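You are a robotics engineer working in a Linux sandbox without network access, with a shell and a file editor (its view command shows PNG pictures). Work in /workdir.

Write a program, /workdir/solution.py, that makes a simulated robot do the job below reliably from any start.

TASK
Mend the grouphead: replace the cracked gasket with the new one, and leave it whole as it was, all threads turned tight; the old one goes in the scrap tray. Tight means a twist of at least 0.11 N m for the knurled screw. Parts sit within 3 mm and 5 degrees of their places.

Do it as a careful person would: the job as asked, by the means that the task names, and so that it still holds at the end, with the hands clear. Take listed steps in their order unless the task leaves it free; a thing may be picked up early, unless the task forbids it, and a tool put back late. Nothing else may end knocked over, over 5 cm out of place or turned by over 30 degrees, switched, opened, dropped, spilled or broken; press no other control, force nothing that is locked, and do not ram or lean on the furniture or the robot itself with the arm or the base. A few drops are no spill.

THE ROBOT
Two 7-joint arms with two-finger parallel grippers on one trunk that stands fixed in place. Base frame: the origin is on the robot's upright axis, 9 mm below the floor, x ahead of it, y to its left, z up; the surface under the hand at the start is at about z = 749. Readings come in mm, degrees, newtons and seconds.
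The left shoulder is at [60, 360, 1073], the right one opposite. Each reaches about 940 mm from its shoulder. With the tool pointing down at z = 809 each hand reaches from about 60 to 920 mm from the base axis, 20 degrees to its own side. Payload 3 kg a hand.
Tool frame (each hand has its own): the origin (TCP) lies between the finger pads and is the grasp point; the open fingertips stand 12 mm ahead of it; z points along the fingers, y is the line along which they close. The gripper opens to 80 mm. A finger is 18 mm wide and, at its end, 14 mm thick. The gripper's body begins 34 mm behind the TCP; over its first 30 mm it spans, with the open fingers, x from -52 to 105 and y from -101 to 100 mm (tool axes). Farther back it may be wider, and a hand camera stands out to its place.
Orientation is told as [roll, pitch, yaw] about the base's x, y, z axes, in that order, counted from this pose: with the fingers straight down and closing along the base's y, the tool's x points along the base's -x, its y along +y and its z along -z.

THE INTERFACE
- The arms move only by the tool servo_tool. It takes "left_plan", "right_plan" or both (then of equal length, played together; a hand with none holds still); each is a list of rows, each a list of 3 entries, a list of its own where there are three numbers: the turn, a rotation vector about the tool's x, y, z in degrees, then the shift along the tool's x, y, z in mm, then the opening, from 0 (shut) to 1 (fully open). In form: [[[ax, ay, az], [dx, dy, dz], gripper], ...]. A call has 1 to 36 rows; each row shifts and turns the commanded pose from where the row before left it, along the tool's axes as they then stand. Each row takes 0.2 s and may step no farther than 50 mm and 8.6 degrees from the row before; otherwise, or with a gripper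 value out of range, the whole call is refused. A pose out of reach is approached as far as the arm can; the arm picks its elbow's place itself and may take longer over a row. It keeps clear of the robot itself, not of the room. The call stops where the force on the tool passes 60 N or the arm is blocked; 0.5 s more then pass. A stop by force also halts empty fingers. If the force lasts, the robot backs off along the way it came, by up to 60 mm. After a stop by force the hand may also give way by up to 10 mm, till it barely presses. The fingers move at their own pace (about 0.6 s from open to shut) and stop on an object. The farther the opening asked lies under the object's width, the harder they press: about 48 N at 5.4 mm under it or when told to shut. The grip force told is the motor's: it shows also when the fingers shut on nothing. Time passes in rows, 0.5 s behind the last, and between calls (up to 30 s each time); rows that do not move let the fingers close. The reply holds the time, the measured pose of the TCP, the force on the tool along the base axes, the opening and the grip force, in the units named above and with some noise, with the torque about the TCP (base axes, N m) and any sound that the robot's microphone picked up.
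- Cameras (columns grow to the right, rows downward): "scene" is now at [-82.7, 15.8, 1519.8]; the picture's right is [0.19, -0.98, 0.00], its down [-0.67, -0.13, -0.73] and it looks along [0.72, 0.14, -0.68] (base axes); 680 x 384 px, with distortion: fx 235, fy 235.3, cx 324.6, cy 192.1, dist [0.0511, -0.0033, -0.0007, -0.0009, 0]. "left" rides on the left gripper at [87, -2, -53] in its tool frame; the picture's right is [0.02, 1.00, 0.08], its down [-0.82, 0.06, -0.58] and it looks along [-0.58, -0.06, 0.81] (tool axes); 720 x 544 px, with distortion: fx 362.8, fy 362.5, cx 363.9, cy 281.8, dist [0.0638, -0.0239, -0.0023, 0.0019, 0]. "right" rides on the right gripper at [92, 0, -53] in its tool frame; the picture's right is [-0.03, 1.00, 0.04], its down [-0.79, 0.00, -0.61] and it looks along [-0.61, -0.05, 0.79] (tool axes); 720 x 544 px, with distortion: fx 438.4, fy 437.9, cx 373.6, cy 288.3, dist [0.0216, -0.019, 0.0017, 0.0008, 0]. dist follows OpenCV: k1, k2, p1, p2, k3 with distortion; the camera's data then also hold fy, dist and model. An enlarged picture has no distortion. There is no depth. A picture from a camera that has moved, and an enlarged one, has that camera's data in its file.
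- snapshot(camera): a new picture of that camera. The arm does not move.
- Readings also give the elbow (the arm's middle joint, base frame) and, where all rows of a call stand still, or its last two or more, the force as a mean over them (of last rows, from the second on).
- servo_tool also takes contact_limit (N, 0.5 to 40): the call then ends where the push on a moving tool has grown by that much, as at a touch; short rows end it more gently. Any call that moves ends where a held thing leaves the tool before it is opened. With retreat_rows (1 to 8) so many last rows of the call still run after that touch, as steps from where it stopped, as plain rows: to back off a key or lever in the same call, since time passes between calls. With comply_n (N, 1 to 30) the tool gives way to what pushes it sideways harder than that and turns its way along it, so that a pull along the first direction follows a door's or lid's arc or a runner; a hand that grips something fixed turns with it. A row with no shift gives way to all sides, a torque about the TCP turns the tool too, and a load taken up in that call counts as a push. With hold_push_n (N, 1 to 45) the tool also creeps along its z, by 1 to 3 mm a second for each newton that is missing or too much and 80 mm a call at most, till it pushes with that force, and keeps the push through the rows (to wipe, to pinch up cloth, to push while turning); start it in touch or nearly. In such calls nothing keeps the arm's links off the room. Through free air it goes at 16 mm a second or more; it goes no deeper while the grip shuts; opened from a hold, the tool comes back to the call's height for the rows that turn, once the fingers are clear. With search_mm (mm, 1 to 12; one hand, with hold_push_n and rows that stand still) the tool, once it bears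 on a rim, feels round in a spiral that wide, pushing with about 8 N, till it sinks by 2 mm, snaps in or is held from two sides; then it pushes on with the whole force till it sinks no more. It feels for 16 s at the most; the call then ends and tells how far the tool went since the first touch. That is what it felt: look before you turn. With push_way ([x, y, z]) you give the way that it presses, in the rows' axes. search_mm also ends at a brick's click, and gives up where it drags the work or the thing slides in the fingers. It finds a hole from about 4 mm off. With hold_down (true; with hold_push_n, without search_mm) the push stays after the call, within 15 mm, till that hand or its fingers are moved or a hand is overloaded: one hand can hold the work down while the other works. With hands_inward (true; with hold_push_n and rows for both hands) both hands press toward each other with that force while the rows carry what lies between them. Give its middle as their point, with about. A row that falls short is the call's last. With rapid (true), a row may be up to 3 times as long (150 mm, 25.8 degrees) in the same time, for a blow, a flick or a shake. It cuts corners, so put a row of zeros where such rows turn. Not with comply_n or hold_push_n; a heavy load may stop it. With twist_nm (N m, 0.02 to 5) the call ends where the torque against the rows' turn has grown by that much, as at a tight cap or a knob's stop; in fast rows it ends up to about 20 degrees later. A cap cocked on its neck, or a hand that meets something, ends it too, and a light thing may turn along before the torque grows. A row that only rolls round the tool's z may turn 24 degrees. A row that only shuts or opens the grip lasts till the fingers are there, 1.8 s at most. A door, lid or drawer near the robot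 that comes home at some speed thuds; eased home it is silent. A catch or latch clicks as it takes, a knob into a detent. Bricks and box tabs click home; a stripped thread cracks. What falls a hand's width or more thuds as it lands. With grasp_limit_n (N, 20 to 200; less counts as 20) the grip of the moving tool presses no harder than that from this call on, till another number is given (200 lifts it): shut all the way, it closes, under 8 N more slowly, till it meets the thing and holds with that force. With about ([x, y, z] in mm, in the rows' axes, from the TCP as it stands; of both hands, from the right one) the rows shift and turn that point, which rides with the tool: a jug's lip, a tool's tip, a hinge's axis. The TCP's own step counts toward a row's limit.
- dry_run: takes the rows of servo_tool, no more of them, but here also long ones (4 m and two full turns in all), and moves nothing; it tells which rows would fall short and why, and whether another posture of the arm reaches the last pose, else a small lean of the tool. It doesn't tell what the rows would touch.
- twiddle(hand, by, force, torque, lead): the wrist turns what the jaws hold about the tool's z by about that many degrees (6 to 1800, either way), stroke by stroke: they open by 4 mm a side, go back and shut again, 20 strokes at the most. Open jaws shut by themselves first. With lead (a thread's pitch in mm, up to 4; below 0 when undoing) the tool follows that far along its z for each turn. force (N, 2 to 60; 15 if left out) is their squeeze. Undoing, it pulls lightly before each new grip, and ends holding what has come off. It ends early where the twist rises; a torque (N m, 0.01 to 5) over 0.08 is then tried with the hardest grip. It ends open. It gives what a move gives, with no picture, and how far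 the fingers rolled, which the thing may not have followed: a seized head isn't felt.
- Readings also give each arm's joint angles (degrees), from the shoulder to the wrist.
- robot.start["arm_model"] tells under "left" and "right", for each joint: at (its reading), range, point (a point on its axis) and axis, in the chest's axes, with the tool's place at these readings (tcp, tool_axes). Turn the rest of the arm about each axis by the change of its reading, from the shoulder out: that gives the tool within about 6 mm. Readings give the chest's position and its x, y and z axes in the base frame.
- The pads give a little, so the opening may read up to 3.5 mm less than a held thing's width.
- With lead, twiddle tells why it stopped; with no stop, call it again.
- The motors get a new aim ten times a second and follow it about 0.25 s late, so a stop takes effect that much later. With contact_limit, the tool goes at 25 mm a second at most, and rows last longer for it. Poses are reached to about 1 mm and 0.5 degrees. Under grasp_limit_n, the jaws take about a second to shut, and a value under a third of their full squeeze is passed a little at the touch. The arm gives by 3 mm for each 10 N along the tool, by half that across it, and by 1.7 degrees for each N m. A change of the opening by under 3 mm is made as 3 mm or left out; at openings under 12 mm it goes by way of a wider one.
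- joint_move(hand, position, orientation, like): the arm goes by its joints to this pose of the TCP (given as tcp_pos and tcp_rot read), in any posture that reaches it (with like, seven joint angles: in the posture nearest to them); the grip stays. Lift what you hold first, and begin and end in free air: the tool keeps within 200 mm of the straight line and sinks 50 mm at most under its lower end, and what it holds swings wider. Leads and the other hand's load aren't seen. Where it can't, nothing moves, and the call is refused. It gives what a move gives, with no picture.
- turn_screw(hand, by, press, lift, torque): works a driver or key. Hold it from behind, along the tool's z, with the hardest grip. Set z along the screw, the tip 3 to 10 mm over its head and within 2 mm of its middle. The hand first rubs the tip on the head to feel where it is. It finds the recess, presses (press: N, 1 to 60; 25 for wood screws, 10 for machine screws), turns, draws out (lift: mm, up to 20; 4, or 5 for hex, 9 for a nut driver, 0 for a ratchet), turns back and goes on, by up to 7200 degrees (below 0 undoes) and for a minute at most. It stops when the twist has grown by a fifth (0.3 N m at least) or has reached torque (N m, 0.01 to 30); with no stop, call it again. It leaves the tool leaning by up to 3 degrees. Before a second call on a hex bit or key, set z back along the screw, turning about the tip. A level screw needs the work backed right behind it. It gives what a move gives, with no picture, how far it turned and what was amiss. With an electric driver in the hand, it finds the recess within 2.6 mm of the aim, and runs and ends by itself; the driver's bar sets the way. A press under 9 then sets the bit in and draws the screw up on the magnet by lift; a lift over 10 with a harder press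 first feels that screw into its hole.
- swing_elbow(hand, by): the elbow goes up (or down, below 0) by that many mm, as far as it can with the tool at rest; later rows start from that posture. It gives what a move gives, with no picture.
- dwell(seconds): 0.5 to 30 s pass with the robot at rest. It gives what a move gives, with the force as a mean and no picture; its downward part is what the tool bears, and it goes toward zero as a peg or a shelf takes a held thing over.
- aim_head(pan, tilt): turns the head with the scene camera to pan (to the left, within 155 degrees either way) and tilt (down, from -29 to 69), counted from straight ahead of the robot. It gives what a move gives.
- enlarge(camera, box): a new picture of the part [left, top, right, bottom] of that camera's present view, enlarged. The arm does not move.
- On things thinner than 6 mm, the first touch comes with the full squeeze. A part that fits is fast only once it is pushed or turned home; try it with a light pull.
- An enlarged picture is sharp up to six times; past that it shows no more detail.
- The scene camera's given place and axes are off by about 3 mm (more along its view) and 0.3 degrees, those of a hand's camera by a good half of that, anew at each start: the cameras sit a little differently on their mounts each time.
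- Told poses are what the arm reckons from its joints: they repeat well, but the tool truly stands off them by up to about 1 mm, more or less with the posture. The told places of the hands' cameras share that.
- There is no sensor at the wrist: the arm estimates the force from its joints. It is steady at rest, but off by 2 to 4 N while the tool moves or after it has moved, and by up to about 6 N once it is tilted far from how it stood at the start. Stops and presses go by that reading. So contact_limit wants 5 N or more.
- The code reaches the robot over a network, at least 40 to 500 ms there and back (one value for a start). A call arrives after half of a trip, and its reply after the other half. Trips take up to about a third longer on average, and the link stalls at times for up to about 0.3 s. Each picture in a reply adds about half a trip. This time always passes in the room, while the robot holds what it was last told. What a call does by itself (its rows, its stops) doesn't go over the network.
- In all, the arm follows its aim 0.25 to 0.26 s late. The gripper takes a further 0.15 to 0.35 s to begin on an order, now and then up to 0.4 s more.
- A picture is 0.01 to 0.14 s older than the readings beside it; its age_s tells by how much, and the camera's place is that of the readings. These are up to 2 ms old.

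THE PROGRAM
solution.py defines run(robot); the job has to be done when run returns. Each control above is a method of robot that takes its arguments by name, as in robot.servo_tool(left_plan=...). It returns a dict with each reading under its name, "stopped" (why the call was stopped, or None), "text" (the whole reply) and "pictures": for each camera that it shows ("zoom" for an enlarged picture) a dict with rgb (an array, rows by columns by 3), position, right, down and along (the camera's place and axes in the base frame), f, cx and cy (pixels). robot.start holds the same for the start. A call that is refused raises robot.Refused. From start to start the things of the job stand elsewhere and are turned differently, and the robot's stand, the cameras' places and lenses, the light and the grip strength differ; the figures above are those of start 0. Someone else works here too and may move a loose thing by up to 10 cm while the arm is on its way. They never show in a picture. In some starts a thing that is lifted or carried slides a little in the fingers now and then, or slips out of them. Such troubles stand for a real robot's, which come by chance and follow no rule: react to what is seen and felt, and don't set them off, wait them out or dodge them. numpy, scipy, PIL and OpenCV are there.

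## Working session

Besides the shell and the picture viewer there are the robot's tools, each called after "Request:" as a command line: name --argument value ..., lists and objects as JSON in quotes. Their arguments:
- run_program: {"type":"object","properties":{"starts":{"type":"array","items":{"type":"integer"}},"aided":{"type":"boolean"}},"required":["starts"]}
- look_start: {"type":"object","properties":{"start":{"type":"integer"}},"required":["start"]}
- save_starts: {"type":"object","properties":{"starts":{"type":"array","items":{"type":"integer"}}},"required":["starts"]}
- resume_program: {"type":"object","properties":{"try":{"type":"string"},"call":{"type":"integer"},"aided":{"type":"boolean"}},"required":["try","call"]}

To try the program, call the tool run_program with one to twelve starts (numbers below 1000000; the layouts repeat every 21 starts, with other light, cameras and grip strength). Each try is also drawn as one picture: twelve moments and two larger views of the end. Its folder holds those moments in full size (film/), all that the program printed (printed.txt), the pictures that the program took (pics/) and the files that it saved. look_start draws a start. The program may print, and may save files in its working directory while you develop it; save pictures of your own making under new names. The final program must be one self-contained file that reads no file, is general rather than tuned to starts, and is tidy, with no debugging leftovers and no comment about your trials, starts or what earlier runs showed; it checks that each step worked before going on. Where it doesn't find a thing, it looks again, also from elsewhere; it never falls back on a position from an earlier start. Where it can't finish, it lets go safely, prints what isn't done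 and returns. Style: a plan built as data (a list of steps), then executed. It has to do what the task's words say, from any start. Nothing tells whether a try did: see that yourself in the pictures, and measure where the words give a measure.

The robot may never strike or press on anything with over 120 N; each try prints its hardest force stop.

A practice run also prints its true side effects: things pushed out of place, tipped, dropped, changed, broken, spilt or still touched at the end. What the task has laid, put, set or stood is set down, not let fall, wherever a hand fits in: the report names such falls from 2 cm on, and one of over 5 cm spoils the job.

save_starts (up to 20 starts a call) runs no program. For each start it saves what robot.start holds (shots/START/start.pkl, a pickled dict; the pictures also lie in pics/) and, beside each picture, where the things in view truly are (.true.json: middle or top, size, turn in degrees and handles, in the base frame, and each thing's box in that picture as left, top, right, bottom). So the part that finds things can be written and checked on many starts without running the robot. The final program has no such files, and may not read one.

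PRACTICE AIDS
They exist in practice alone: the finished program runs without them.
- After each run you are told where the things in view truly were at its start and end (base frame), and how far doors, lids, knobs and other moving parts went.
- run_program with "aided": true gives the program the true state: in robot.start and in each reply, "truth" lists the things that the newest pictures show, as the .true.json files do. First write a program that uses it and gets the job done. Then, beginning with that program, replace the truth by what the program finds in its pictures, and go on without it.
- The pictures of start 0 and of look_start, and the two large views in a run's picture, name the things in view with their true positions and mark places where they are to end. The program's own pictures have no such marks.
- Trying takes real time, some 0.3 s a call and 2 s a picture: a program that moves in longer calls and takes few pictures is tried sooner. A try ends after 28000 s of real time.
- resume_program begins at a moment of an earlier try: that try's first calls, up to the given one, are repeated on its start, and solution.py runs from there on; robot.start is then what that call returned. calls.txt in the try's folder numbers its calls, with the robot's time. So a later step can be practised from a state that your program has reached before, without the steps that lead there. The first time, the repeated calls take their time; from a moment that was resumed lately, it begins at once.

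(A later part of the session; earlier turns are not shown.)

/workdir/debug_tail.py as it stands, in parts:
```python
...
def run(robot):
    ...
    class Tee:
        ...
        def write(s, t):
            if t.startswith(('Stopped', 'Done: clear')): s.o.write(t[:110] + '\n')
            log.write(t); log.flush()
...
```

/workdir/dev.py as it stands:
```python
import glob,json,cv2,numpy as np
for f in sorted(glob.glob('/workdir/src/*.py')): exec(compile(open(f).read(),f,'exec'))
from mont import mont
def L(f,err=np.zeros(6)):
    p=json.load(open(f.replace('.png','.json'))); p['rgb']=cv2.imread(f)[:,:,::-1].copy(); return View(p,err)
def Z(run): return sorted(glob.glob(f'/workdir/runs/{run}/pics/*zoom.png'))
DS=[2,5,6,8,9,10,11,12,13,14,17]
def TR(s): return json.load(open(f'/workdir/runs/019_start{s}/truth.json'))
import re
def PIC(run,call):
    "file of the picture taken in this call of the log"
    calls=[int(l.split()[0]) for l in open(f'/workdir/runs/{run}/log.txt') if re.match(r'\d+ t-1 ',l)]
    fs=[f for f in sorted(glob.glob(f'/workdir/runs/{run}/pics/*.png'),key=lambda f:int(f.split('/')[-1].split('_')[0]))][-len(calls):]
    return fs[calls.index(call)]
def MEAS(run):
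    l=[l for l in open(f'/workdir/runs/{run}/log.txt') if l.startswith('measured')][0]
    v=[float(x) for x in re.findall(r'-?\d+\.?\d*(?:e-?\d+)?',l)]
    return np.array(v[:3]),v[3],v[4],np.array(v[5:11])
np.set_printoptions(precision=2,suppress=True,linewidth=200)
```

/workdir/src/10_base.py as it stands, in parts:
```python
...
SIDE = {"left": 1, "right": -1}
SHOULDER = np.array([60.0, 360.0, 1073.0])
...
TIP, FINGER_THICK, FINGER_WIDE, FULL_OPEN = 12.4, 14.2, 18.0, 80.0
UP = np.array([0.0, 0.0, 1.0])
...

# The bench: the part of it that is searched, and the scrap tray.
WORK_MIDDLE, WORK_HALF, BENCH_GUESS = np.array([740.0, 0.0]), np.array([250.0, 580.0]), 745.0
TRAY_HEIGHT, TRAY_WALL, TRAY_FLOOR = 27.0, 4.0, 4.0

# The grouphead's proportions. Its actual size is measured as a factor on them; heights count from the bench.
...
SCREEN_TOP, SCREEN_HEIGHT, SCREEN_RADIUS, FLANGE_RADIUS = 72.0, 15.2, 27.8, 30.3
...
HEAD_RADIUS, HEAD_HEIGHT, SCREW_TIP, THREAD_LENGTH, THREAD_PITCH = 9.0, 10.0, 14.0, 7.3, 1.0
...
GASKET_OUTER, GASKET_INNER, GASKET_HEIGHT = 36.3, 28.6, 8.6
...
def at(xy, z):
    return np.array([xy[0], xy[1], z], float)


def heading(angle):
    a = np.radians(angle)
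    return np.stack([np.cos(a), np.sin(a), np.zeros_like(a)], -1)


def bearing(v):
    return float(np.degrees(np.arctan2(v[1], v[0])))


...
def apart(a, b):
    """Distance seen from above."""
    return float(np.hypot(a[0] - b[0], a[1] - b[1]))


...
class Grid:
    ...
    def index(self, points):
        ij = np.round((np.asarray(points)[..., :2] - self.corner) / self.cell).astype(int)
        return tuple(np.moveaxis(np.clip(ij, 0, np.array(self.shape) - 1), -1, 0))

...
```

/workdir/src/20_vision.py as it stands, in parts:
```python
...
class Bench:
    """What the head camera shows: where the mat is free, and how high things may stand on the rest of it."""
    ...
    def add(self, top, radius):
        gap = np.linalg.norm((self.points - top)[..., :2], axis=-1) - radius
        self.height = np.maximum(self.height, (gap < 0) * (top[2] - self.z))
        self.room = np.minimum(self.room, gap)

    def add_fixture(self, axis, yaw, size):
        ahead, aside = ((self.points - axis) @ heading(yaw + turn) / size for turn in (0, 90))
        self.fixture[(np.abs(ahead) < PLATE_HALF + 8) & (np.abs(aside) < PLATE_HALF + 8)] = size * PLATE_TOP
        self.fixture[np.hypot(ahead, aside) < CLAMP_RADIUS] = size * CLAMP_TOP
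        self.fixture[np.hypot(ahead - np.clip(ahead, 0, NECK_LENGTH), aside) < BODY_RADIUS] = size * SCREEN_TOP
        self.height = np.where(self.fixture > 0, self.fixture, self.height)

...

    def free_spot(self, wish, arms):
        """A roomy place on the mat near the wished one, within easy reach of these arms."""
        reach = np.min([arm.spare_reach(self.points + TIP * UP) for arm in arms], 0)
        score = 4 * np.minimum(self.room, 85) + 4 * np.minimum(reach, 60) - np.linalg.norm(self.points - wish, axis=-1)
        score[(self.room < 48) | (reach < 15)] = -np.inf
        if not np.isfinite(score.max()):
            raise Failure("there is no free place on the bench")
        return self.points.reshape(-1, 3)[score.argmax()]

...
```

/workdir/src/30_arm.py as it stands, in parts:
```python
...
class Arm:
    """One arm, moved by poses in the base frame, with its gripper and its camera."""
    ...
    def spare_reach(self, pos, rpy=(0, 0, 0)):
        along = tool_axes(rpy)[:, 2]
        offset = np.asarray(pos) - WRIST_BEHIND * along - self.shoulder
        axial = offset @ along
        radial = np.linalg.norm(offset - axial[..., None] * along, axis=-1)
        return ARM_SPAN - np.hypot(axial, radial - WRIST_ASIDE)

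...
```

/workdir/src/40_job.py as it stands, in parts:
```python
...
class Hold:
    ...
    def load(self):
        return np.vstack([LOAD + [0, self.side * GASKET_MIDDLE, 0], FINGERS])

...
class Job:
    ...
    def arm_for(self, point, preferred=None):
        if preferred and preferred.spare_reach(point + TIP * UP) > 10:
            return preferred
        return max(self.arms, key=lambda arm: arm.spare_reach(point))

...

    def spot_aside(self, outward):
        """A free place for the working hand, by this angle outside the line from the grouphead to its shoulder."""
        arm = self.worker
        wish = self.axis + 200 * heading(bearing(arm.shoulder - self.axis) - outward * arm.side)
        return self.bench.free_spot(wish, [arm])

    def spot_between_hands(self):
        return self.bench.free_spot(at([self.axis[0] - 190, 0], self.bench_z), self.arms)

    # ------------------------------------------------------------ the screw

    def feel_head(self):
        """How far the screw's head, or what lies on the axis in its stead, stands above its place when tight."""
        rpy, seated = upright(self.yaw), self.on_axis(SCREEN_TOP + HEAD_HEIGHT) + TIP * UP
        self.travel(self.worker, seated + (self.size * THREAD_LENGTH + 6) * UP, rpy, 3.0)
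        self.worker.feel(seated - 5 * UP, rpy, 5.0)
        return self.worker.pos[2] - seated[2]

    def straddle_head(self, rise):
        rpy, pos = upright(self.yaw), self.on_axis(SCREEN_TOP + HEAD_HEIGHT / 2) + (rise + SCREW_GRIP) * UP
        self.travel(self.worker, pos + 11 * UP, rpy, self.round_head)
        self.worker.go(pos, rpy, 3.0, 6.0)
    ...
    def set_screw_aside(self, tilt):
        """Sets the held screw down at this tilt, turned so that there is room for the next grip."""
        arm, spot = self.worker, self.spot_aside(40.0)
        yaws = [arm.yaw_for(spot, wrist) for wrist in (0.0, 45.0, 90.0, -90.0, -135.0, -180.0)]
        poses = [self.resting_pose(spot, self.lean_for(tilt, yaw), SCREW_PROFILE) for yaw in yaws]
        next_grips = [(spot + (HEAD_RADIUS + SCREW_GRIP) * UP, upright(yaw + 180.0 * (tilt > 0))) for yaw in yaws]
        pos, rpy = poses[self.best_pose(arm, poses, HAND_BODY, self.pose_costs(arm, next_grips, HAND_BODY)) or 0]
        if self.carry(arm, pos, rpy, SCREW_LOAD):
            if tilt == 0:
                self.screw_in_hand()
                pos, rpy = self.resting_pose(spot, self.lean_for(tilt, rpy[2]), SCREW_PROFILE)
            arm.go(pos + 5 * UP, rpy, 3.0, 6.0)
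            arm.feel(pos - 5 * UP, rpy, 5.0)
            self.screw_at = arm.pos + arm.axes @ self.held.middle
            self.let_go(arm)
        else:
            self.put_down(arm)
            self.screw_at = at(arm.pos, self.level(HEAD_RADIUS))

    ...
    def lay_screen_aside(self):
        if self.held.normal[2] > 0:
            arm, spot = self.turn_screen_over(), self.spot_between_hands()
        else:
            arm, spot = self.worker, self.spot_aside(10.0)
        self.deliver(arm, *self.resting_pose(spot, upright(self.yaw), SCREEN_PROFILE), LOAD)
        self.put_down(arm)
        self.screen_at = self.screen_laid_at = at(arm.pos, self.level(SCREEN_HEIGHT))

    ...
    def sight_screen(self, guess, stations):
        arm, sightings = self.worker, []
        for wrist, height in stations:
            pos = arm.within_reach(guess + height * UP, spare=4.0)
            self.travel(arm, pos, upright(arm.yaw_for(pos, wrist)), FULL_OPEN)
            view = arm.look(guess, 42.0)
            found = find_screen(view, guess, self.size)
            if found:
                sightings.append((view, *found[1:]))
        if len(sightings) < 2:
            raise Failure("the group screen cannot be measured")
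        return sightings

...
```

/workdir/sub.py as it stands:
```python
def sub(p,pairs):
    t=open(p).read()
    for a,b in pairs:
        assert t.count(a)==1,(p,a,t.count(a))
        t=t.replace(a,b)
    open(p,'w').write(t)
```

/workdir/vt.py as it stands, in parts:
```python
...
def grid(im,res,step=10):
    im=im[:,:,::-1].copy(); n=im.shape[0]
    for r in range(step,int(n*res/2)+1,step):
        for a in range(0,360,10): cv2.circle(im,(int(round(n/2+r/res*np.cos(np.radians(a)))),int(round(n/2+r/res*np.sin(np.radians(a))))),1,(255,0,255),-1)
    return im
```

```bash
cd /workdir && python3 - <<'E'
import json,glob
for s in sorted(int(x.split('/')[1]) for x in glob.glob('shots/*')):
    seen={}
    for f in glob.glob(f'shots/{s}/pics/*.true.json'):
        for t in json.load(open(f))['things']:
            if t['name']=='screw holder': seen=t
    if seen: print(s,s%21,seen.get('centre'),seen['size'],seen['yaw'],seen.get('tilt'))
E
python3 - <<'E'
from sub import sub
sub('src/20_vision.py', [
('''    def free_spot(self, wish, arms):
        """A roomy place on the mat near the wished one, within easy reach of these arms."""
        reach = np.min([arm.spare_reach(self.points + TIP * UP) for arm in arms], 0)
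        score = 4 * np.minimum(self.room, 85) + 4 * np.minimum(reach, 60) - np.linalg.norm(self.points - wish, axis=-1)
        score[(self.room < 48) | (reach < 15)] = -np.inf
''','''    def free_spot(self, wish, arms, kept_free=np.inf):
        """A roomy place on the mat near the wished one, away from tall things and within easy reach of these arms."""
        reach = np.min([arm.spare_reach(self.points + TIP * UP) for arm in arms], 0)
        hand_room = np.minimum(ndimage.distance_transform_edt(self.height < TALL) * self.grid.cell,
                               np.linalg.norm(self.points - kept_free, axis=-1))
        score = 4 * (np.minimum(self.room, 85) + np.minimum(reach, 60) + np.minimum(hand_room, 120))
        score -= np.linalg.norm(self.points - wish, axis=-1)
        score[(self.room < 48) | (reach < 15)] = -np.inf
''')])
sub('src/10_base.py', [('TRAY_HEIGHT, TRAY_WALL, TRAY_FLOOR = 27.0, 4.0, 4.0','TRAY_HEIGHT, TRAY_WALL, TRAY_FLOOR = 27.0, 4.0, 4.0\nTALL = 40.0'),
 ('# The bench: the part of it that is searched, and the scrap tray.', "# The bench: the part of it that is searched, the scrap tray, and the height from which a thing is in the hand's way.")])
sub('src/40_job.py', [('return self.bench.free_spot(wish, [arm])','return self.bench.free_spot(wish, [arm], self.spot_between_hands())')])
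E
cat > t_spots.py <<'E'
import sys
exec(open('dev.py').read())
import copy
by={}
for f in sorted(glob.glob('runs/0[5-7]*_start*/log.txt')):
    s=int(re.search(r'start(\d+)',f).group(1)); t=open(f).read()
    if 'measured' in t and 'Done: clear' in t and int(f[5:8])<=76: by[s%21]=f.split('/')[1]
def arm(n):
    a=Arm.__new__(Arm); a.name=n; a.side=SIDE[n]; a.shoulder=SHOULDER*[1,a.side,1]; a.wrist=0.; return a
tiles=[]
for k in sorted(by):
    run=by[k]; lines=open(f'runs/{run}/log.txt').read().split('\n')
    axis,size,yaw,_=MEAS(run)
    call=int([x for x in lines if 'undo_screw>survey>enlarged' in x][0].split()[0])
    j=Job.__new__(Job); j.arms=[arm('left'),arm('right')]; j.axis=axis; j.size=size; j.yaw=yaw; j.bench_z=axis[2]; j.failed_grips=[]
    j.worker=j.arm_for(axis)
    b=j.bench=Bench(L(PIC(run,call)),axis[2]); b.add_fixture(axis,yaw,size)
    screw=j.spot_aside(40.); r1=b.room[b.grid.index(screw)]; b.add(screw+28*UP,14)
    screen=j.spot_aside(10.); r2=b.room[b.grid.index(screen)]; b.add(screen+16*UP+[6,0,0],36)
    relay=j.spot_between_hands(); r3=b.room[b.grid.index(relay)]
    tall=ndimage.distance_transform_edt(b.height<TALL)*4
    print(k,run,j.worker.name[0],'screw',screw[:2],int(r1),int(tall[b.grid.index(screw)]),'screen',screen[:2],int(r2),int(tall[b.grid.index(screen)]),'relay',relay[:2],int(r3),int(tall[b.grid.index(relay)]),'carry',int(apart(screw,axis)),int(apart(screen,axis)))
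    im=np.zeros(b.height.shape+(3,),np.uint8); im[b.room>0]=(60,90,40); im[b.height>0]=(150,150,150); im[b.height>=TALL]=(255,255,255)
    im=cv2.resize(im,None,fx=2,fy=2,interpolation=cv2.INTER_NEAREST)
    for p,r,c in((screw,9,(0,200,255)),(screen,30,(255,200,0)),(relay,37,(0,0,255))):
        i=b.grid.index(p); cv2.circle(im,(2*int(i[1]),2*int(i[0])),r//2,c,2)
    im=np.ascontiguousarray(im[70:320,130:630][::-1,::-1]); cv2.putText(im,str(k),(4,240),0,.6,(0,255,255)); tiles.append(im)
tiles+=[tiles[0]*0]*3
cv2.imwrite('m.png',np.vstack([np.hstack(tiles[i:i+4]) for i in range(0,24,4)]))
E
python3 t_spots.py
```

```text
0 0 [655.0, -56.0, 774.0] [51.0, 51.0, 16.0] -105.0 90
1 1 [735.0, -51.0, 744.0] [47.0, 47.0, 15.0] -68.0 0
3 3 [671.0, -96.0, 757.0] [52.0, 52.0, 17.0] -63.0 0
4 4 [625.0, -165.0, 757.0] [53.0, 53.0, 17.0] -40.0 0
5 5 [711.0, -117.0, 751.0] [51.0, 51.0, 16.0] -62.0 0
6 6 [700.0, -205.0, 752.0] [53.0, 53.0, 17.0] -137.0 0
7 7 [676.0, -133.0, 748.0] [48.0, 48.0, 15.0] -39.0 0
8 8 [741.0, -265.0, 773.0] [51.0, 51.0, 16.0] 111.0 90
9 9 [753.0, -272.0, 770.0] [49.0, 49.0, 16.0] 102.0 90
10 10 [694.0, -335.0, 757.0] [49.0, 49.0, 16.0] -142.0 0
11 11 [682.0, -42.0, 750.0] [51.0, 51.0, 16.0] -64.0 0
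12 12 [606.0, -316.0, 751.0] [52.0, 52.0, 17.0] -97.0 0
13 13 [694.0, -30.0, 754.0] [52.0, 52.0, 17.0] -45.0 0
14 14 [705.0, -101.0, 740.0] [47.0, 47.0, 15.0] -144.0 0
16 16 [676.0, -282.0, 744.0] [53.0, 53.0, 17.0] -69.0 0
17 17 [674.0, -185.0, 758.0] [51.0, 51.0, 16.0] -135.0 0
18 18 [608.0, -163.0, 749.0] [54.0, 54.0, 17.0] -154.0 0
19 19 [714.0, 82.0, 738.0] [51.0, 51.0, 16.0] -30.0 0
20 20 [615.0, -55.0, 757.0] [47.0, 47.0, 15.0] -60.0 90
21 0 [655.0, -56.0, 774.0] [51.0, 51.0, 16.0] -105.0 90
22 1 [735.0, -51.0, 744.0] [47.0, 47.0, 15.0] -68.0 0
25 4 [625.0, -165.0, 757.0] [53.0, 53.0, 17.0] -40.0 0
26 5 [711.0, -117.0, 751.0] [51.0, 51.0, 16.0] -62.0 0
27 6 [700.0, -205.0, 752.0] [53.0, 53.0, 17.0] -137.0 0
29 8 [741.0, -265.0, 773.0] [51.0, 51.0, 16.0] 111.0 90
30 9 [753.0, -272.0, 770.0] [49.0, 49.0, 16.0] 102.0 90
35 14 [705.0, -101.0, 740.0] [47.0, 47.0, 15.0] -144.0 0
37 16 [676.0, -282.0, 744.0] [53.0, 53.0, 17.0] -69.0 0
38 17 [674.0, -185.0, 758.0] [51.0, 51.0, 16.0] -135.0 0
39 18 [608.0, -162.0, 749.0] [54.0, 54.0, 17.0] -154.0 0
46 4 [625.0, -165.0, 757.0] [53.0, 53.0, 17.0] -40.0 0
47 5 [711.0, -117.0, 751.0] [51.0, 51.0, 16.0] -62.0 0
48 6 [700.0, -205.0, 752.0] [53.0, 53.0, 17.0] -137.0 0
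50 8 [741.0, -265.0, 773.0] [51.0, 51.0, 16.0] 111.0 90
51 9 [753.0, -272.0, 770.0] [49.0, 49.0, 16.0] 102.0 90
56 14 [705.0, -101.0, 740.0] [47.0, 47.0, 15.0] -144.0 0
60 18 [608.0, -163.0, 749.0] [54.0, 54.0, 17.0] -154.0 0
67 4 [625.0, -165.0, 757.0] [53.0, 53.0, 17.0] -40.0 0
69 6 [700.0, -205.0, 752.0] [53.0, 53.0, 17.0] -137.0 0
71 8 [741.0, -265.0, 773.0] [51.0, 51.0, 16.0] 111.0 90
90 6 [700.0, -205.0, 752.0] [53.0, 53.0, 17.0] -137.0 0
0 076_start93009 l screw [596. 244.] 75 203 screen [584. 336.] 78 280 relay [620. 120.] 83 120 carry 249 326
1 076_start93010 l screw [684. 276.] 84 122 screen [648. 200.] 68 121 relay [660.  64.] 64 118 carry 165 164
2 076_start93011 r screw [ 716. -336.] 86 120 screen [648. -88.] 84 106 relay [616.  28.] 84 125 carry 333 155
3 065_start61008 l screw [580. 240.] 85 193 screen [612. 156.] 75 123 relay [612.  36.] 75 117 carry 241 170
4 065_start61009 r screw [ 760. -192.] 87 120 screen [624. -32.] 85 104 relay [632.  88.] 84 125 carry 181 152
5 065_start61010 l screw [648. 212.] 85 149 screen [628. 128.] 72 125 relay [640.   8.] 72 119 carry 196 170
6 065_start61011 r screw [ 752. -328.] 92 120 screen [640. -76.] 84 111 relay [640.  44.] 84 123 carry 297 158
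7 065_start61012 l screw [592. 220.] 84 185 screen [620. 132.] 78 120 relay [632.   8.] 87 123 carry 228 164
8 063_start70022 r screw [ 640. -172.] 87 121 screen [ 604. -224.] 48 120 relay [628.   0.] 84 134 carry 177 236
9 061_start408 r screw [ 652. -200.] 86 119 screen [ 620. -124.] 68 121 relay [616.  12.] 84 141 carry 178 166
10 076_start92011 r screw [ 620. -200.] 88 120 screen [ 612. -116.] 70 125 relay [636.   4.] 85 148 carry 172 169
11 061_start410 l screw [596. 276.] 85 193 screen [640. 208.] 66 119 relay [636.  88.] 81 108 carry 239 165
12 061_start411 r screw [ 756. -312.] 84 113 screen [ 588. -168.] 84 120 relay [600.   0.] 84 161 carry 170 167
13 076_start93001 l screw [592. 292.] 85 144 screen [580. 200.] 78 120 relay [612.  84.] 82 116 carry 191 168
14 076_start93002 l screw [596. 144.] 85 146 screen [576. 228.] 72 217 relay [596.   0.] 84 120 carry 189 258
15 076_start93003 r screw [ 720. -376.] 88 120 screen [ 592. -228.] 86 116 relay [644. -28.] 84 168 carry 168 161
16 076_start93004 r screw [ 708. -416.] 94 120 screen [ 616. -164.] 84 111 relay [624.   0.] 86 136 carry 305 159
17 076_start93005 l screw [588. 184.] 84 192 screen [572. 272.] 75 271 relay [592.  60.] 84 120 carry 239 318
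18 076_start93006 l screw [636. 144.] 84 141 screen [584. 108.] 48 160 relay [600.  -8.] 80 120 carry 189 208
19 076_start93007 l screw [592. 348.] 86 145 screen [588. 256.] 76 120 relay [612.   4.] 48 104 carry 191 165
20 076_start93008 l screw [664. 216.] 84 139 screen [596. 200.] 55 176 relay [616.  80.] 82 116 carry 181 219
```

View /workdir/m.png

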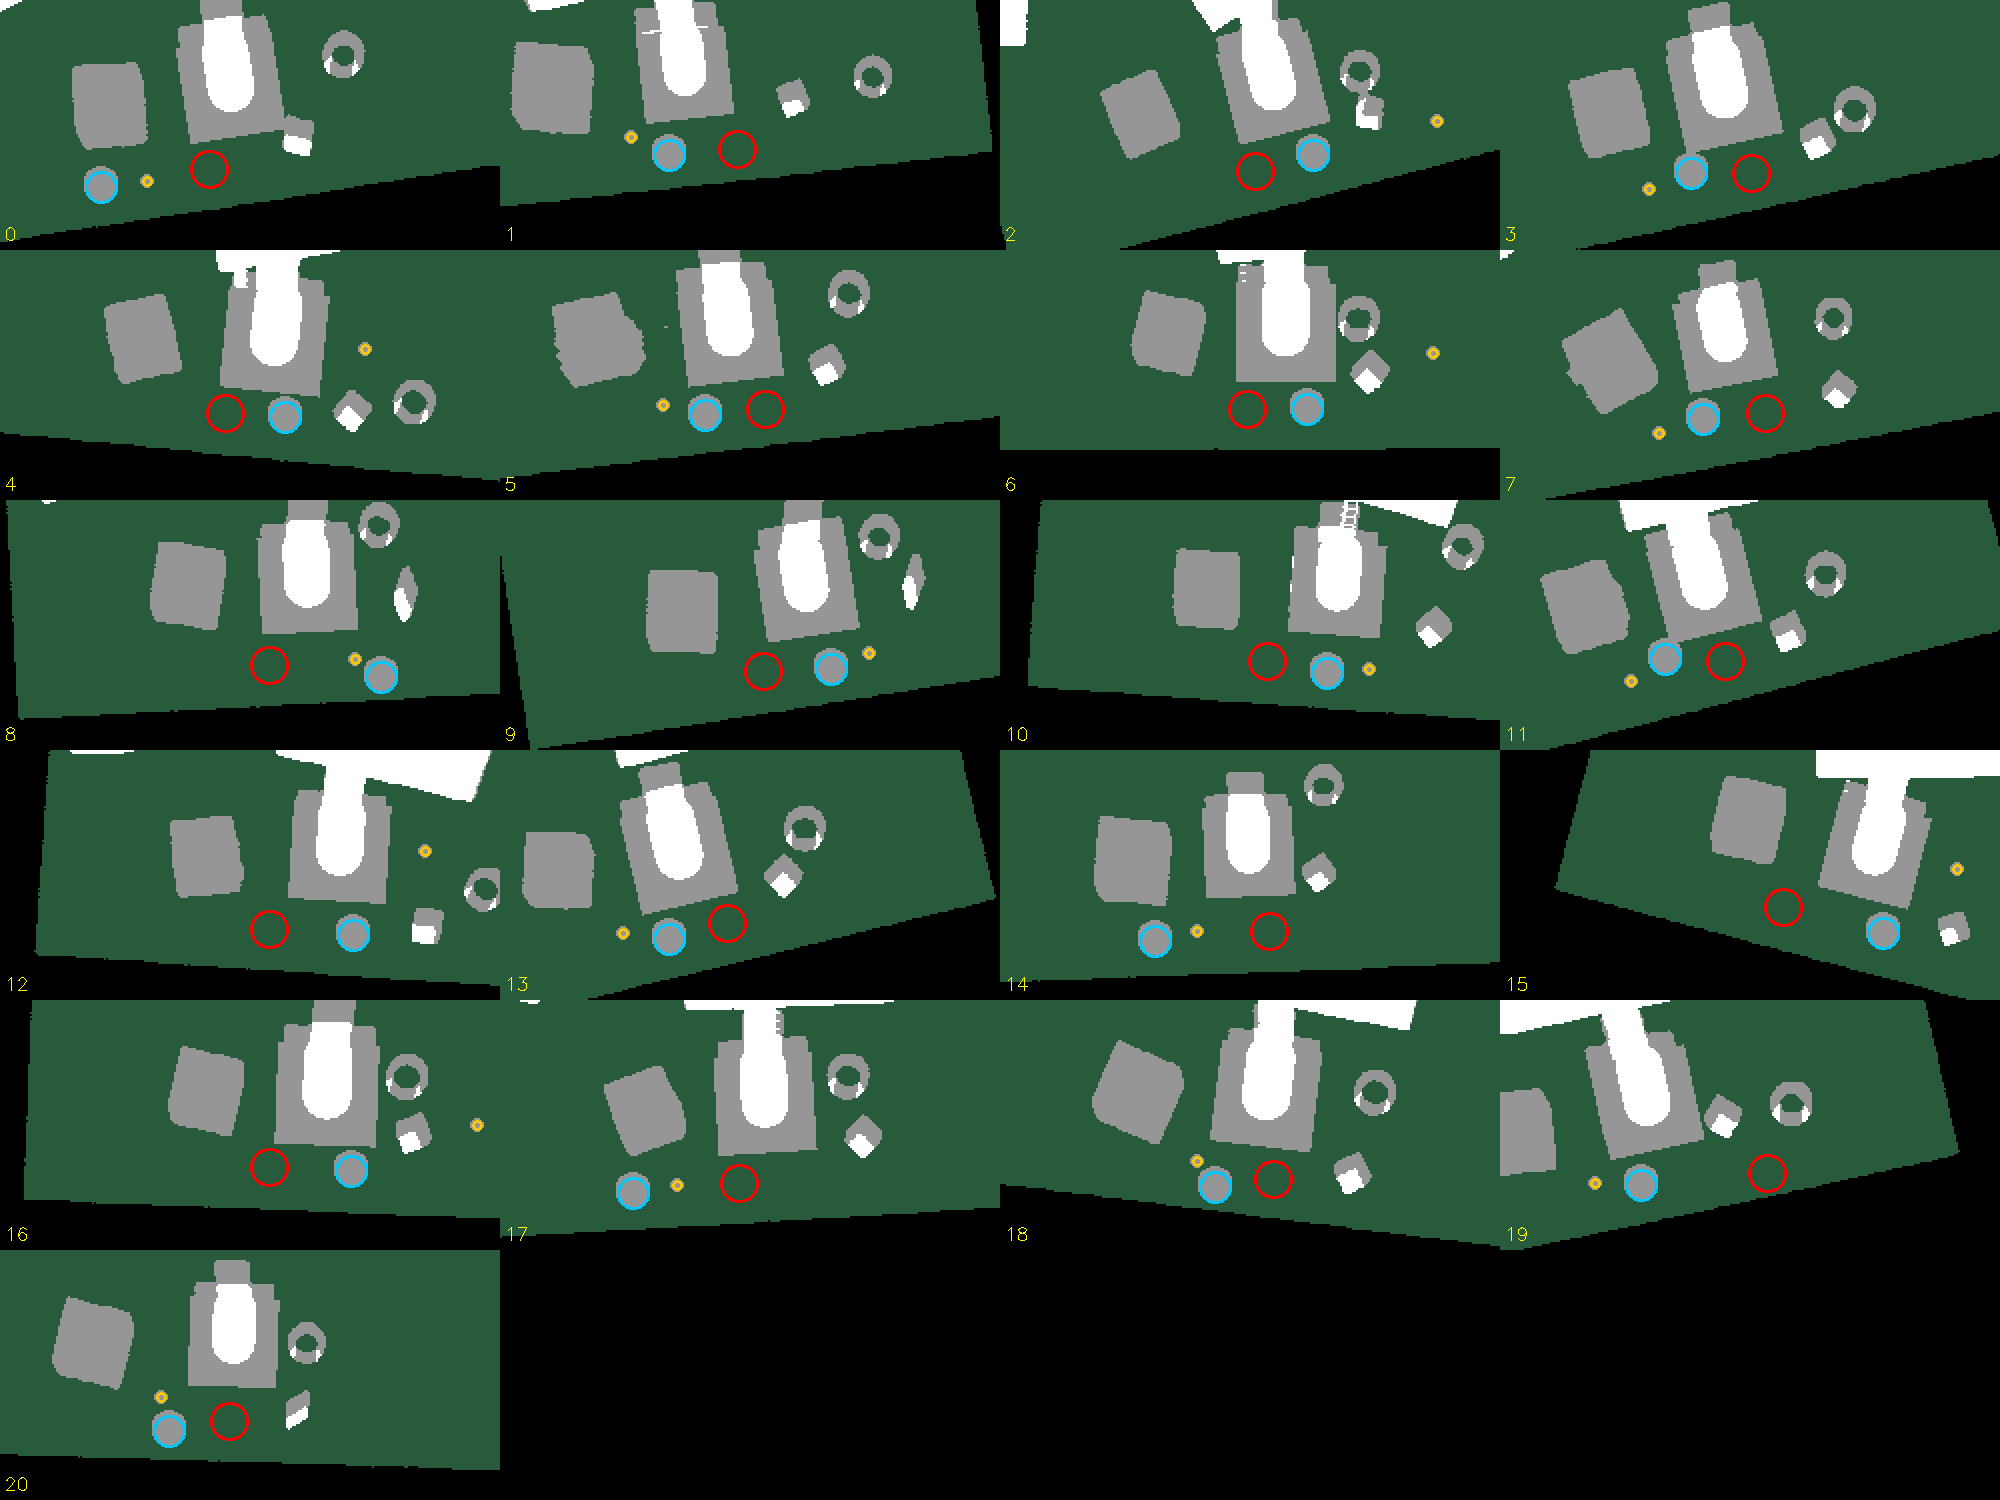

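```bash
cd /workdir && python3 - <<'E'
from sub import sub
sub('src/20_vision.py', [
('''        hand_room = np.minimum(ndimage.distance_transform_edt(self.height < TALL) * self.grid.cell,
                               np.linalg.norm(self.points - kept_free, axis=-1))
        score = 4 * (np.minimum(self.room, 85) + np.minimum(reach, 60) + np.minimum(hand_room, 120))
        score -= np.linalg.norm(self.points - wish, axis=-1)
''','''        room = np.minimum(self.room, np.linalg.norm(self.points - kept_free, axis=-1) - GASKET_OUTER)
        hand_room = ndimage.distance_transform_edt(self.height < TALL) * self.grid.cell
        lacking = np.maximum([90 - room, 65 - reach, 0.6 * (130 - hand_room)], 0)
        score = -0.3 * np.sum(lacking ** 2, 0) - np.linalg.norm(self.points - wish, axis=-1)
''')])
E
python3 t_spots.py
```

```text
0 076_start93009 l screw [604. 212.] 78 176 screen [588. 304.] 76 252 relay [624.  96.] 83 112 carry 223 298
1 076_start93010 l screw [672. 276.] 87 132 screen [660. 184.] 76 108 relay [672.  56.] 76 105 carry 174 149
2 076_start93011 r screw [ 720. -340.] 89 124 screen [640. -88.] 77 111 relay [616.  32.] 84 126 carry 336 162
3 065_start61008 l screw [580. 236.] 86 191 screen [592. 144.] 78 137 relay [620.  28.] 81 107 carry 238 184
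4 065_start61009 r screw [ 764. -196.] 92 124 screen [ 784. -296.] 87 128 relay [628.  68.] 84 118 carry 185 285
5 065_start61010 l screw [644. 212.] 88 152 screen [632. 120.] 78 119 relay [648.   4.] 80 112 carry 199 164
6 065_start61011 r screw [ 756. -332.] 97 125 screen [640. -76.] 84 111 relay [644.  48.] 88 121 carry 301 158
7 065_start61012 l screw [592. 212.] 87 180 screen [604. 120.] 78 133 relay [628.   4.] 81 120 carry 223 176
8 063_start70022 r screw [ 640. -168.] 88 124 screen [ 652. -380.] 87 123 relay [632.   0.] 88 130 carry 175 332
9 061_start408 r screw [ 652. -192.] 88 124 screen [ 624. -108.] 72 113 relay [620.  16.] 88 139 carry 172 158
10 076_start92011 r screw [ 624. -196.] 91 122 screen [ 616. -108.] 74 122 relay [636.  12.] 84 150 carry 166 166
11 061_start410 l screw [596. 268.] 87 188 screen [568. 364.] 86 274 relay [636.  88.] 81 108 carry 234 319
12 061_start411 r screw [ 756. -312.] 84 113 screen [ 588. -168.] 84 120 relay [604.   0.] 88 158 carry 170 167
13 076_start93001 l screw [584. 296.] 87 153 screen [584. 200.] 82 116 relay [612.  84.] 82 116 carry 200 164
14 076_start93002 l screw [600. 136.] 88 138 screen [576. 220.] 72 212 relay [596.   0.] 84 120 carry 181 253
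15 076_start93003 r screw [ 724. -380.] 92 124 screen [ 592. -228.] 86 116 relay [648. -32.] 88 162 carry 171 161
16 076_start93004 r screw [ 712. -420.] 98 125 screen [ 616. -164.] 84 111 relay [624.  -8.] 88 132 carry 309 159
17 076_start93005 l screw [592. 176.] 83 183 screen [572. 268.] 75 268 relay [592.  56.] 84 118 carry 230 315
18 076_start93006 l screw [632. 144.] 86 144 screen [660. 404.] 87 363 relay [604.  -8.] 84 116 carry 192 412
19 076_start93007 l screw [588. 348.] 87 148 screen [592. 252.] 80 116 relay [636.   8.] 72 84 carry 195 161
20 076_start93008 l screw [664. 212.] 87 136 screen [612. 280.] 71 221 relay [620.  76.] 87 112 carry 178 263
```

View /workdir/m.png

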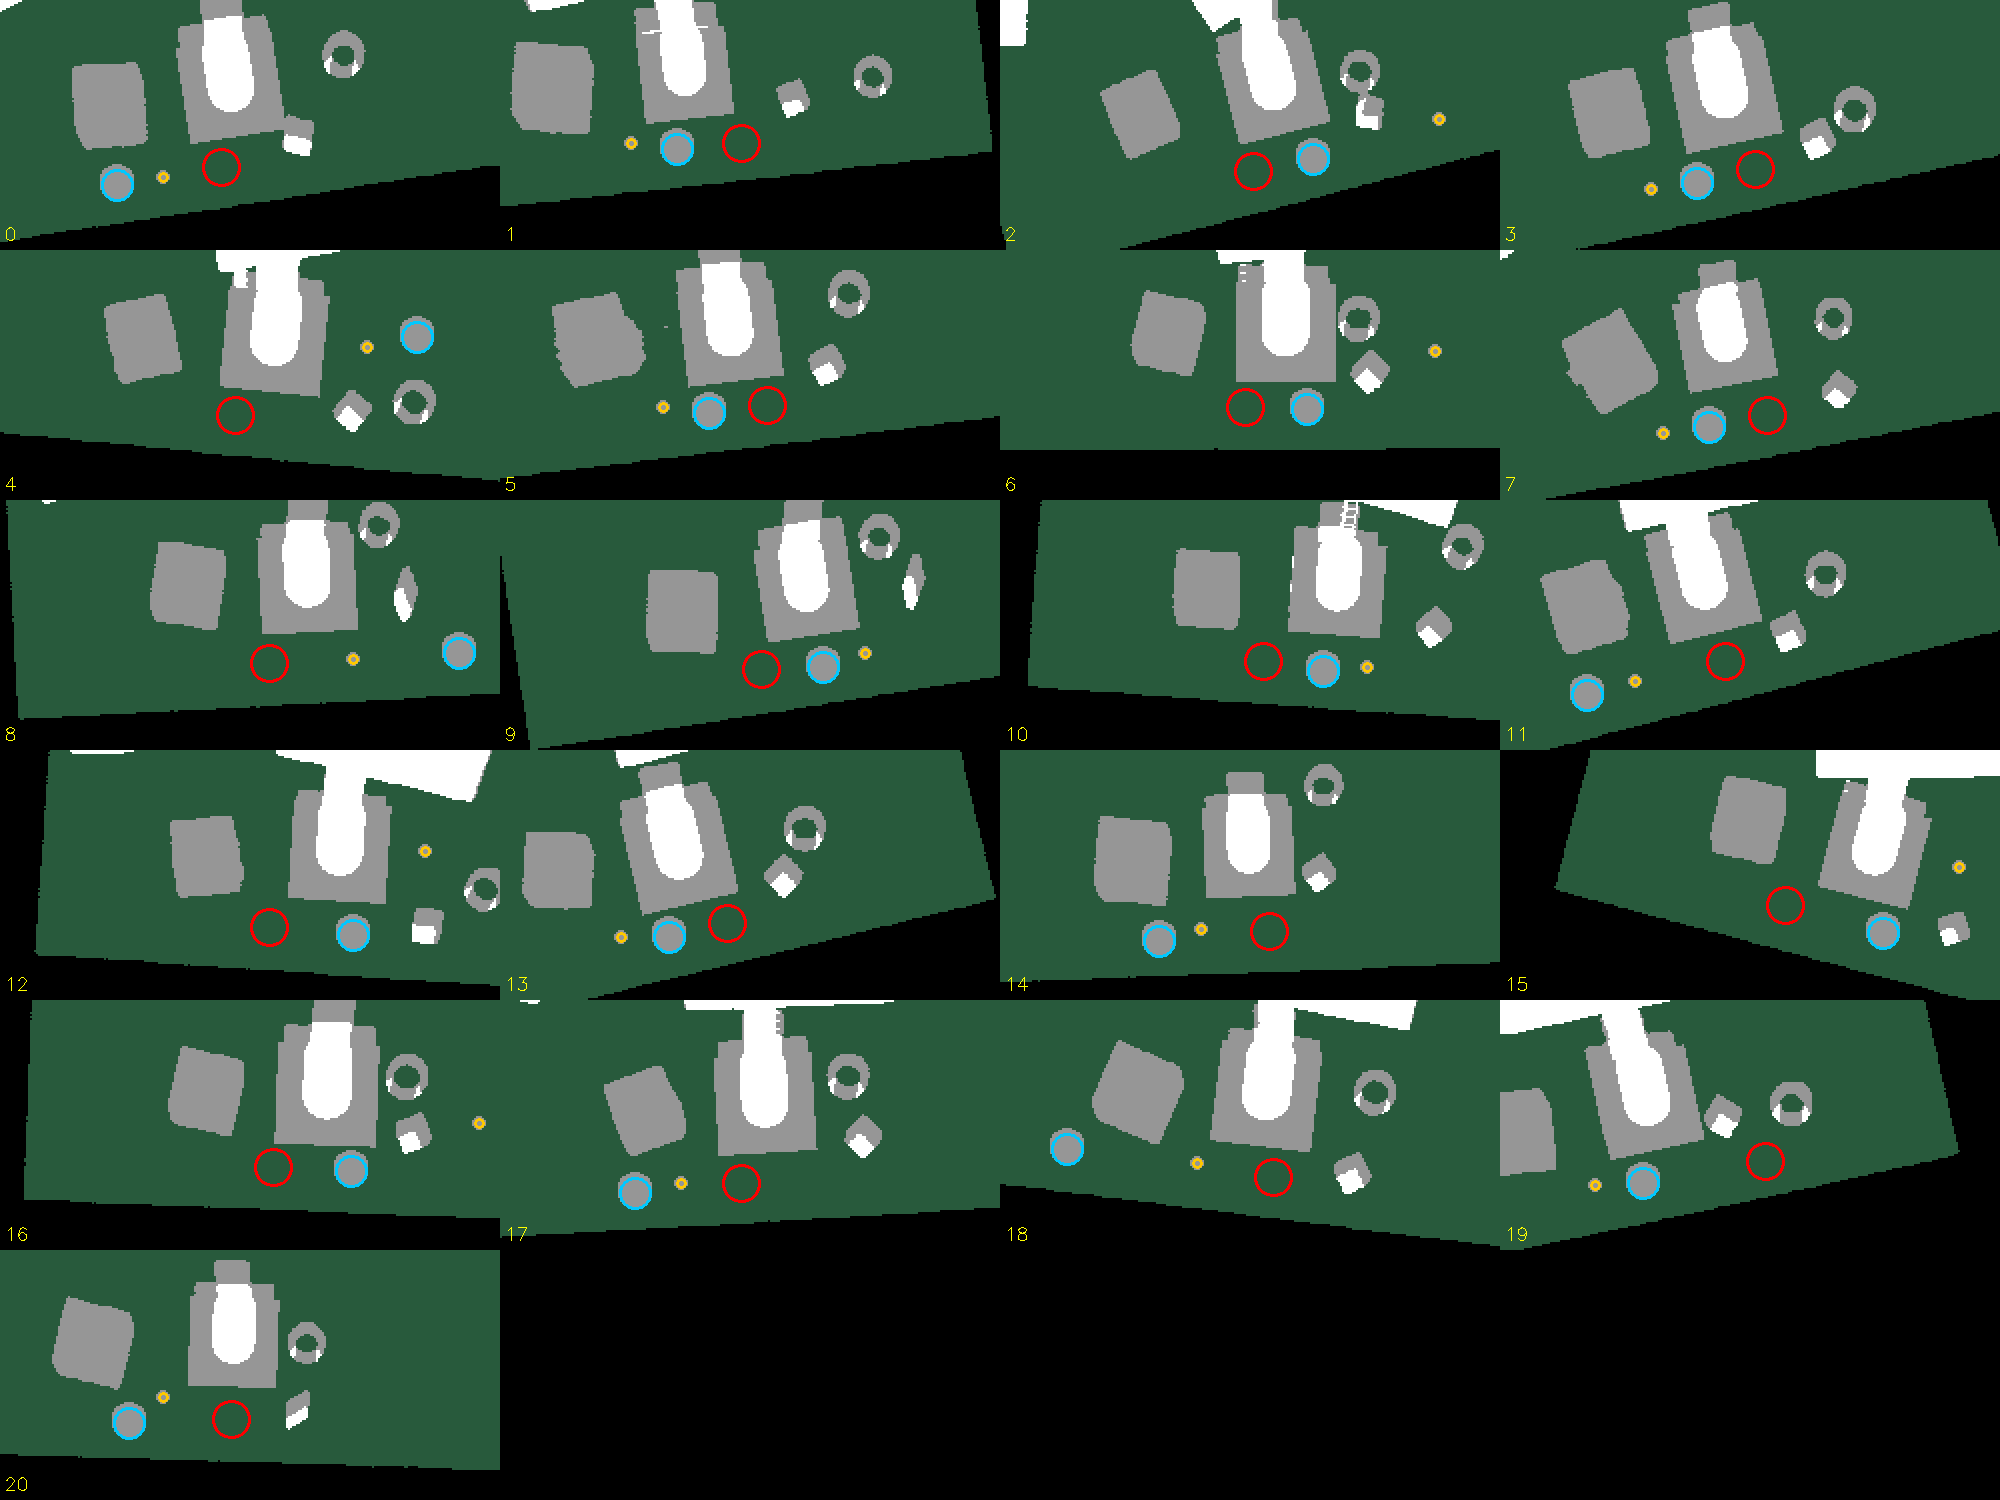

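```bash
cd /workdir && grep -n "def free_spot" -A12 src/20_vision.py; grep -n "spot_aside\|spot_between_hands" src/40_job.py; python3 - <<'E'
from sub import sub
sub('src/20_vision.py', [
('def free_spot(self, wish, arms, kept_free=np.inf):','def free_spot(self, wish, arms, radius, kept_free=()):'),
('''        room = np.minimum(self.room, np.linalg.norm(self.points - kept_free, axis=-1) - GASKET_OUTER)
''','''        room = np.min([self.room, *(np.linalg.norm(self.points - p, axis=-1) - GASKET_OUTER for p in kept_free)], 0)
'''),
('''        lacking = np.maximum([90 - room, 65 - reach, 0.6 * (130 - hand_room)], 0)
        score = -0.3 * np.sum''','''        lacking = np.maximum([radius + 55 - room, 65 - reach, 0.7 * (radius + 95 - hand_room)], 0)
        score = -0.3 * np.sum''')])
sub('src/40_job.py', [
('''    def spot_aside(self, outward):
        """A free place for the working hand, by this angle outside the line from the grouphead to its shoulder."""
        arm = self.worker
        wish = self.axis + 200 * heading(bearing(arm.shoulder - self.axis) - outward * arm.side)
        return self.bench.free_spot(wish, [arm], self.spot_between_hands())

    def spot_between_hands(self):
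        return self.bench.free_spot(at([self.axis[0] - 190, 0], self.bench_z), self.arms)
''','''    def spot_between_hands(self):
        return self.bench.free_spot(at([self.axis[0] - 190, 0], self.bench_z), self.arms, GASKET_OUTER)

    def spot_aside(self, outward, radius, *kept_free):
        """A free place for the working hand, by this angle outside the line from the grouphead to its shoulder."""
        arm = self.worker
        wish = self.axis + 200 * heading(bearing(arm.shoulder - self.axis) - outward * arm.side)
        return self.bench.free_spot(wish, [arm], radius, [self.spot_between_hands(), *kept_free])

    def spot_for_screen(self):
        return self.spot_aside(10.0, FLANGE_RADIUS)

    def spot_for_screw(self):
        return self.spot_aside(40.0, SCREW_TIP, self.spot_for_screen())
'''),
('self.worker, self.spot_aside(40.0)','self.worker, self.spot_for_screw()'),
('self.worker, self.spot_aside(10.0)','self.worker, self.spot_for_screen()')])
sub('t_spots.py',[('j.spot_aside(40.)','j.spot_for_screw()'),('j.spot_aside(10.)','j.spot_for_screen()')])
E
python3 t_spots.py
```

```text
385:    def free_spot(self, wish, arms, kept_free=np.inf):
386-        """A roomy place on the mat near the wished one, away from tall things and within easy reach of these arms."""
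387-        reach = np.min([arm.spare_reach(self.points + TIP * UP) for arm in arms], 0)
388-        room = np.minimum(self.room, np.linalg.norm(self.points - kept_free, axis=-1) - GASKET_OUTER)
389-        hand_room = ndimage.distance_transform_edt(self.height < TALL) * self.grid.cell
390-        lacking = np.maximum([90 - room, 65 - reach, 0.6 * (130 - hand_room)], 0)
391-        score = -0.3 * np.sum(lacking ** 2, 0) - np.linalg.norm(self.points - wish, axis=-1)
392-        score[(self.room < 48) | (reach < 15)] = -np.inf
393-        if not np.isfinite(score.max()):
394-            raise Failure("there is no free place on the bench")
395-        return self.points.reshape(-1, 3)[score.argmax()]
396-
397-    def lowest(self, poses, outline, height):
264:    def spot_aside(self, outward):
268:        return self.bench.free_spot(wish, [arm], self.spot_between_hands())
270:    def spot_between_hands(self):
365:        arm, spot = self.worker, self.spot_aside(40.0)
473:        spot = self.spot_between_hands()
562:            arm, spot = self.turn_screen_over(), self.spot_between_hands()
564:            arm, spot = self.worker, self.spot_aside(10.0)
0 076_start93009 l screw [596. 332.] 68 269 screen [600. 228.] 75 190 relay [624. 108.] 84 113 carry 315 236
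1 076_start93010 l screw [628. 360.] 64 220 screen [656. 264.] 83 138 relay [672.  64.] 76 112 carry 263 180
2 076_start93011 r screw [ 696. -320.] 72 104 screen [644. -84.] 82 112 relay [616.  44.] 87 129 carry 322 157
3 065_start61008 l screw [584. 296.] 69 229 screen [596. 192.] 88 153 relay [620.  32.] 82 110 carry 277 200
4 065_start61009 r screw [ 764. -288.] 68 106 screen [ 764. -184.] 84 122 relay [632.  84.] 84 123 carry 277 173
5 065_start61010 l screw [640. 284.] 67 209 screen [628. 180.] 84 146 relay [648.   8.] 80 112 carry 255 192
6 065_start61011 r screw [ 756. -308.] 75 104 screen [636. -72.] 80 114 relay [644.  56.] 88 125 carry 277 161
7 065_start61012 l screw [576. 288.] 66 243 screen [608. 188.] 85 154 relay [632.   8.] 87 123 carry 284 197
8 063_start70022 r screw [ 632. -336.] 68 105 screen [ 636. -172.] 83 124 relay [632.   0.] 88 130 carry 303 180
9 061_start408 r screw [ 640. -280.] 63 100 screen [ 644. -180.] 84 127 relay [620.   0.] 88 132 carry 247 171
10 076_start92011 r screw [ 588. -400.] 68 104 screen [ 616. -204.] 84 120 relay [636.   0.] 88 146 carry 325 177
11 061_start410 l screw [600. 324.] 68 223 screen [608. 220.] 87 153 relay [636.  88.] 81 108 carry 268 199
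12 061_start411 r screw [ 712. -292.] 68 104 screen [ 588. -168.] 84 120 relay [604.   0.] 88 158 carry 156 167
13 076_start93001 l screw [576. 368.] 68 206 screen [572. 264.] 84 146 relay [616.  84.] 86 113 carry 254 194
14 076_start93002 l screw [584. 256.] 68 233 screen [592. 152.] 82 154 relay [596.   0.] 84 120 carry 274 197
15 076_start93003 r screw [ 704. -380.] 72 104 screen [ 588. -224.] 81 120 relay [648. -36.] 89 159 carry 175 165
16 076_start93004 r screw [ 592. -380.] 68 104 screen [ 612. -160.] 80 114 relay [624.  -8.] 88 132 carry 317 162
17 076_start93005 l screw [588. 304.] 66 291 screen [584. 200.] 82 206 relay [596.  76.] 88 121 carry 337 254
18 076_start93006 l screw [612. 220.] 60 215 screen [624. 120.] 85 133 relay [604.  -8.] 84 116 carry 264 182
19 076_start93007 l screw [556. 412.] 67 212 screen [584. 312.] 84 136 relay [600. 152.] 68 103 carry 259 182
20 076_start93008 l screw [720. 220.] 65 116 screen [620. 196.] 84 155 relay [620.  76.] 84 112 carry 158 197
```

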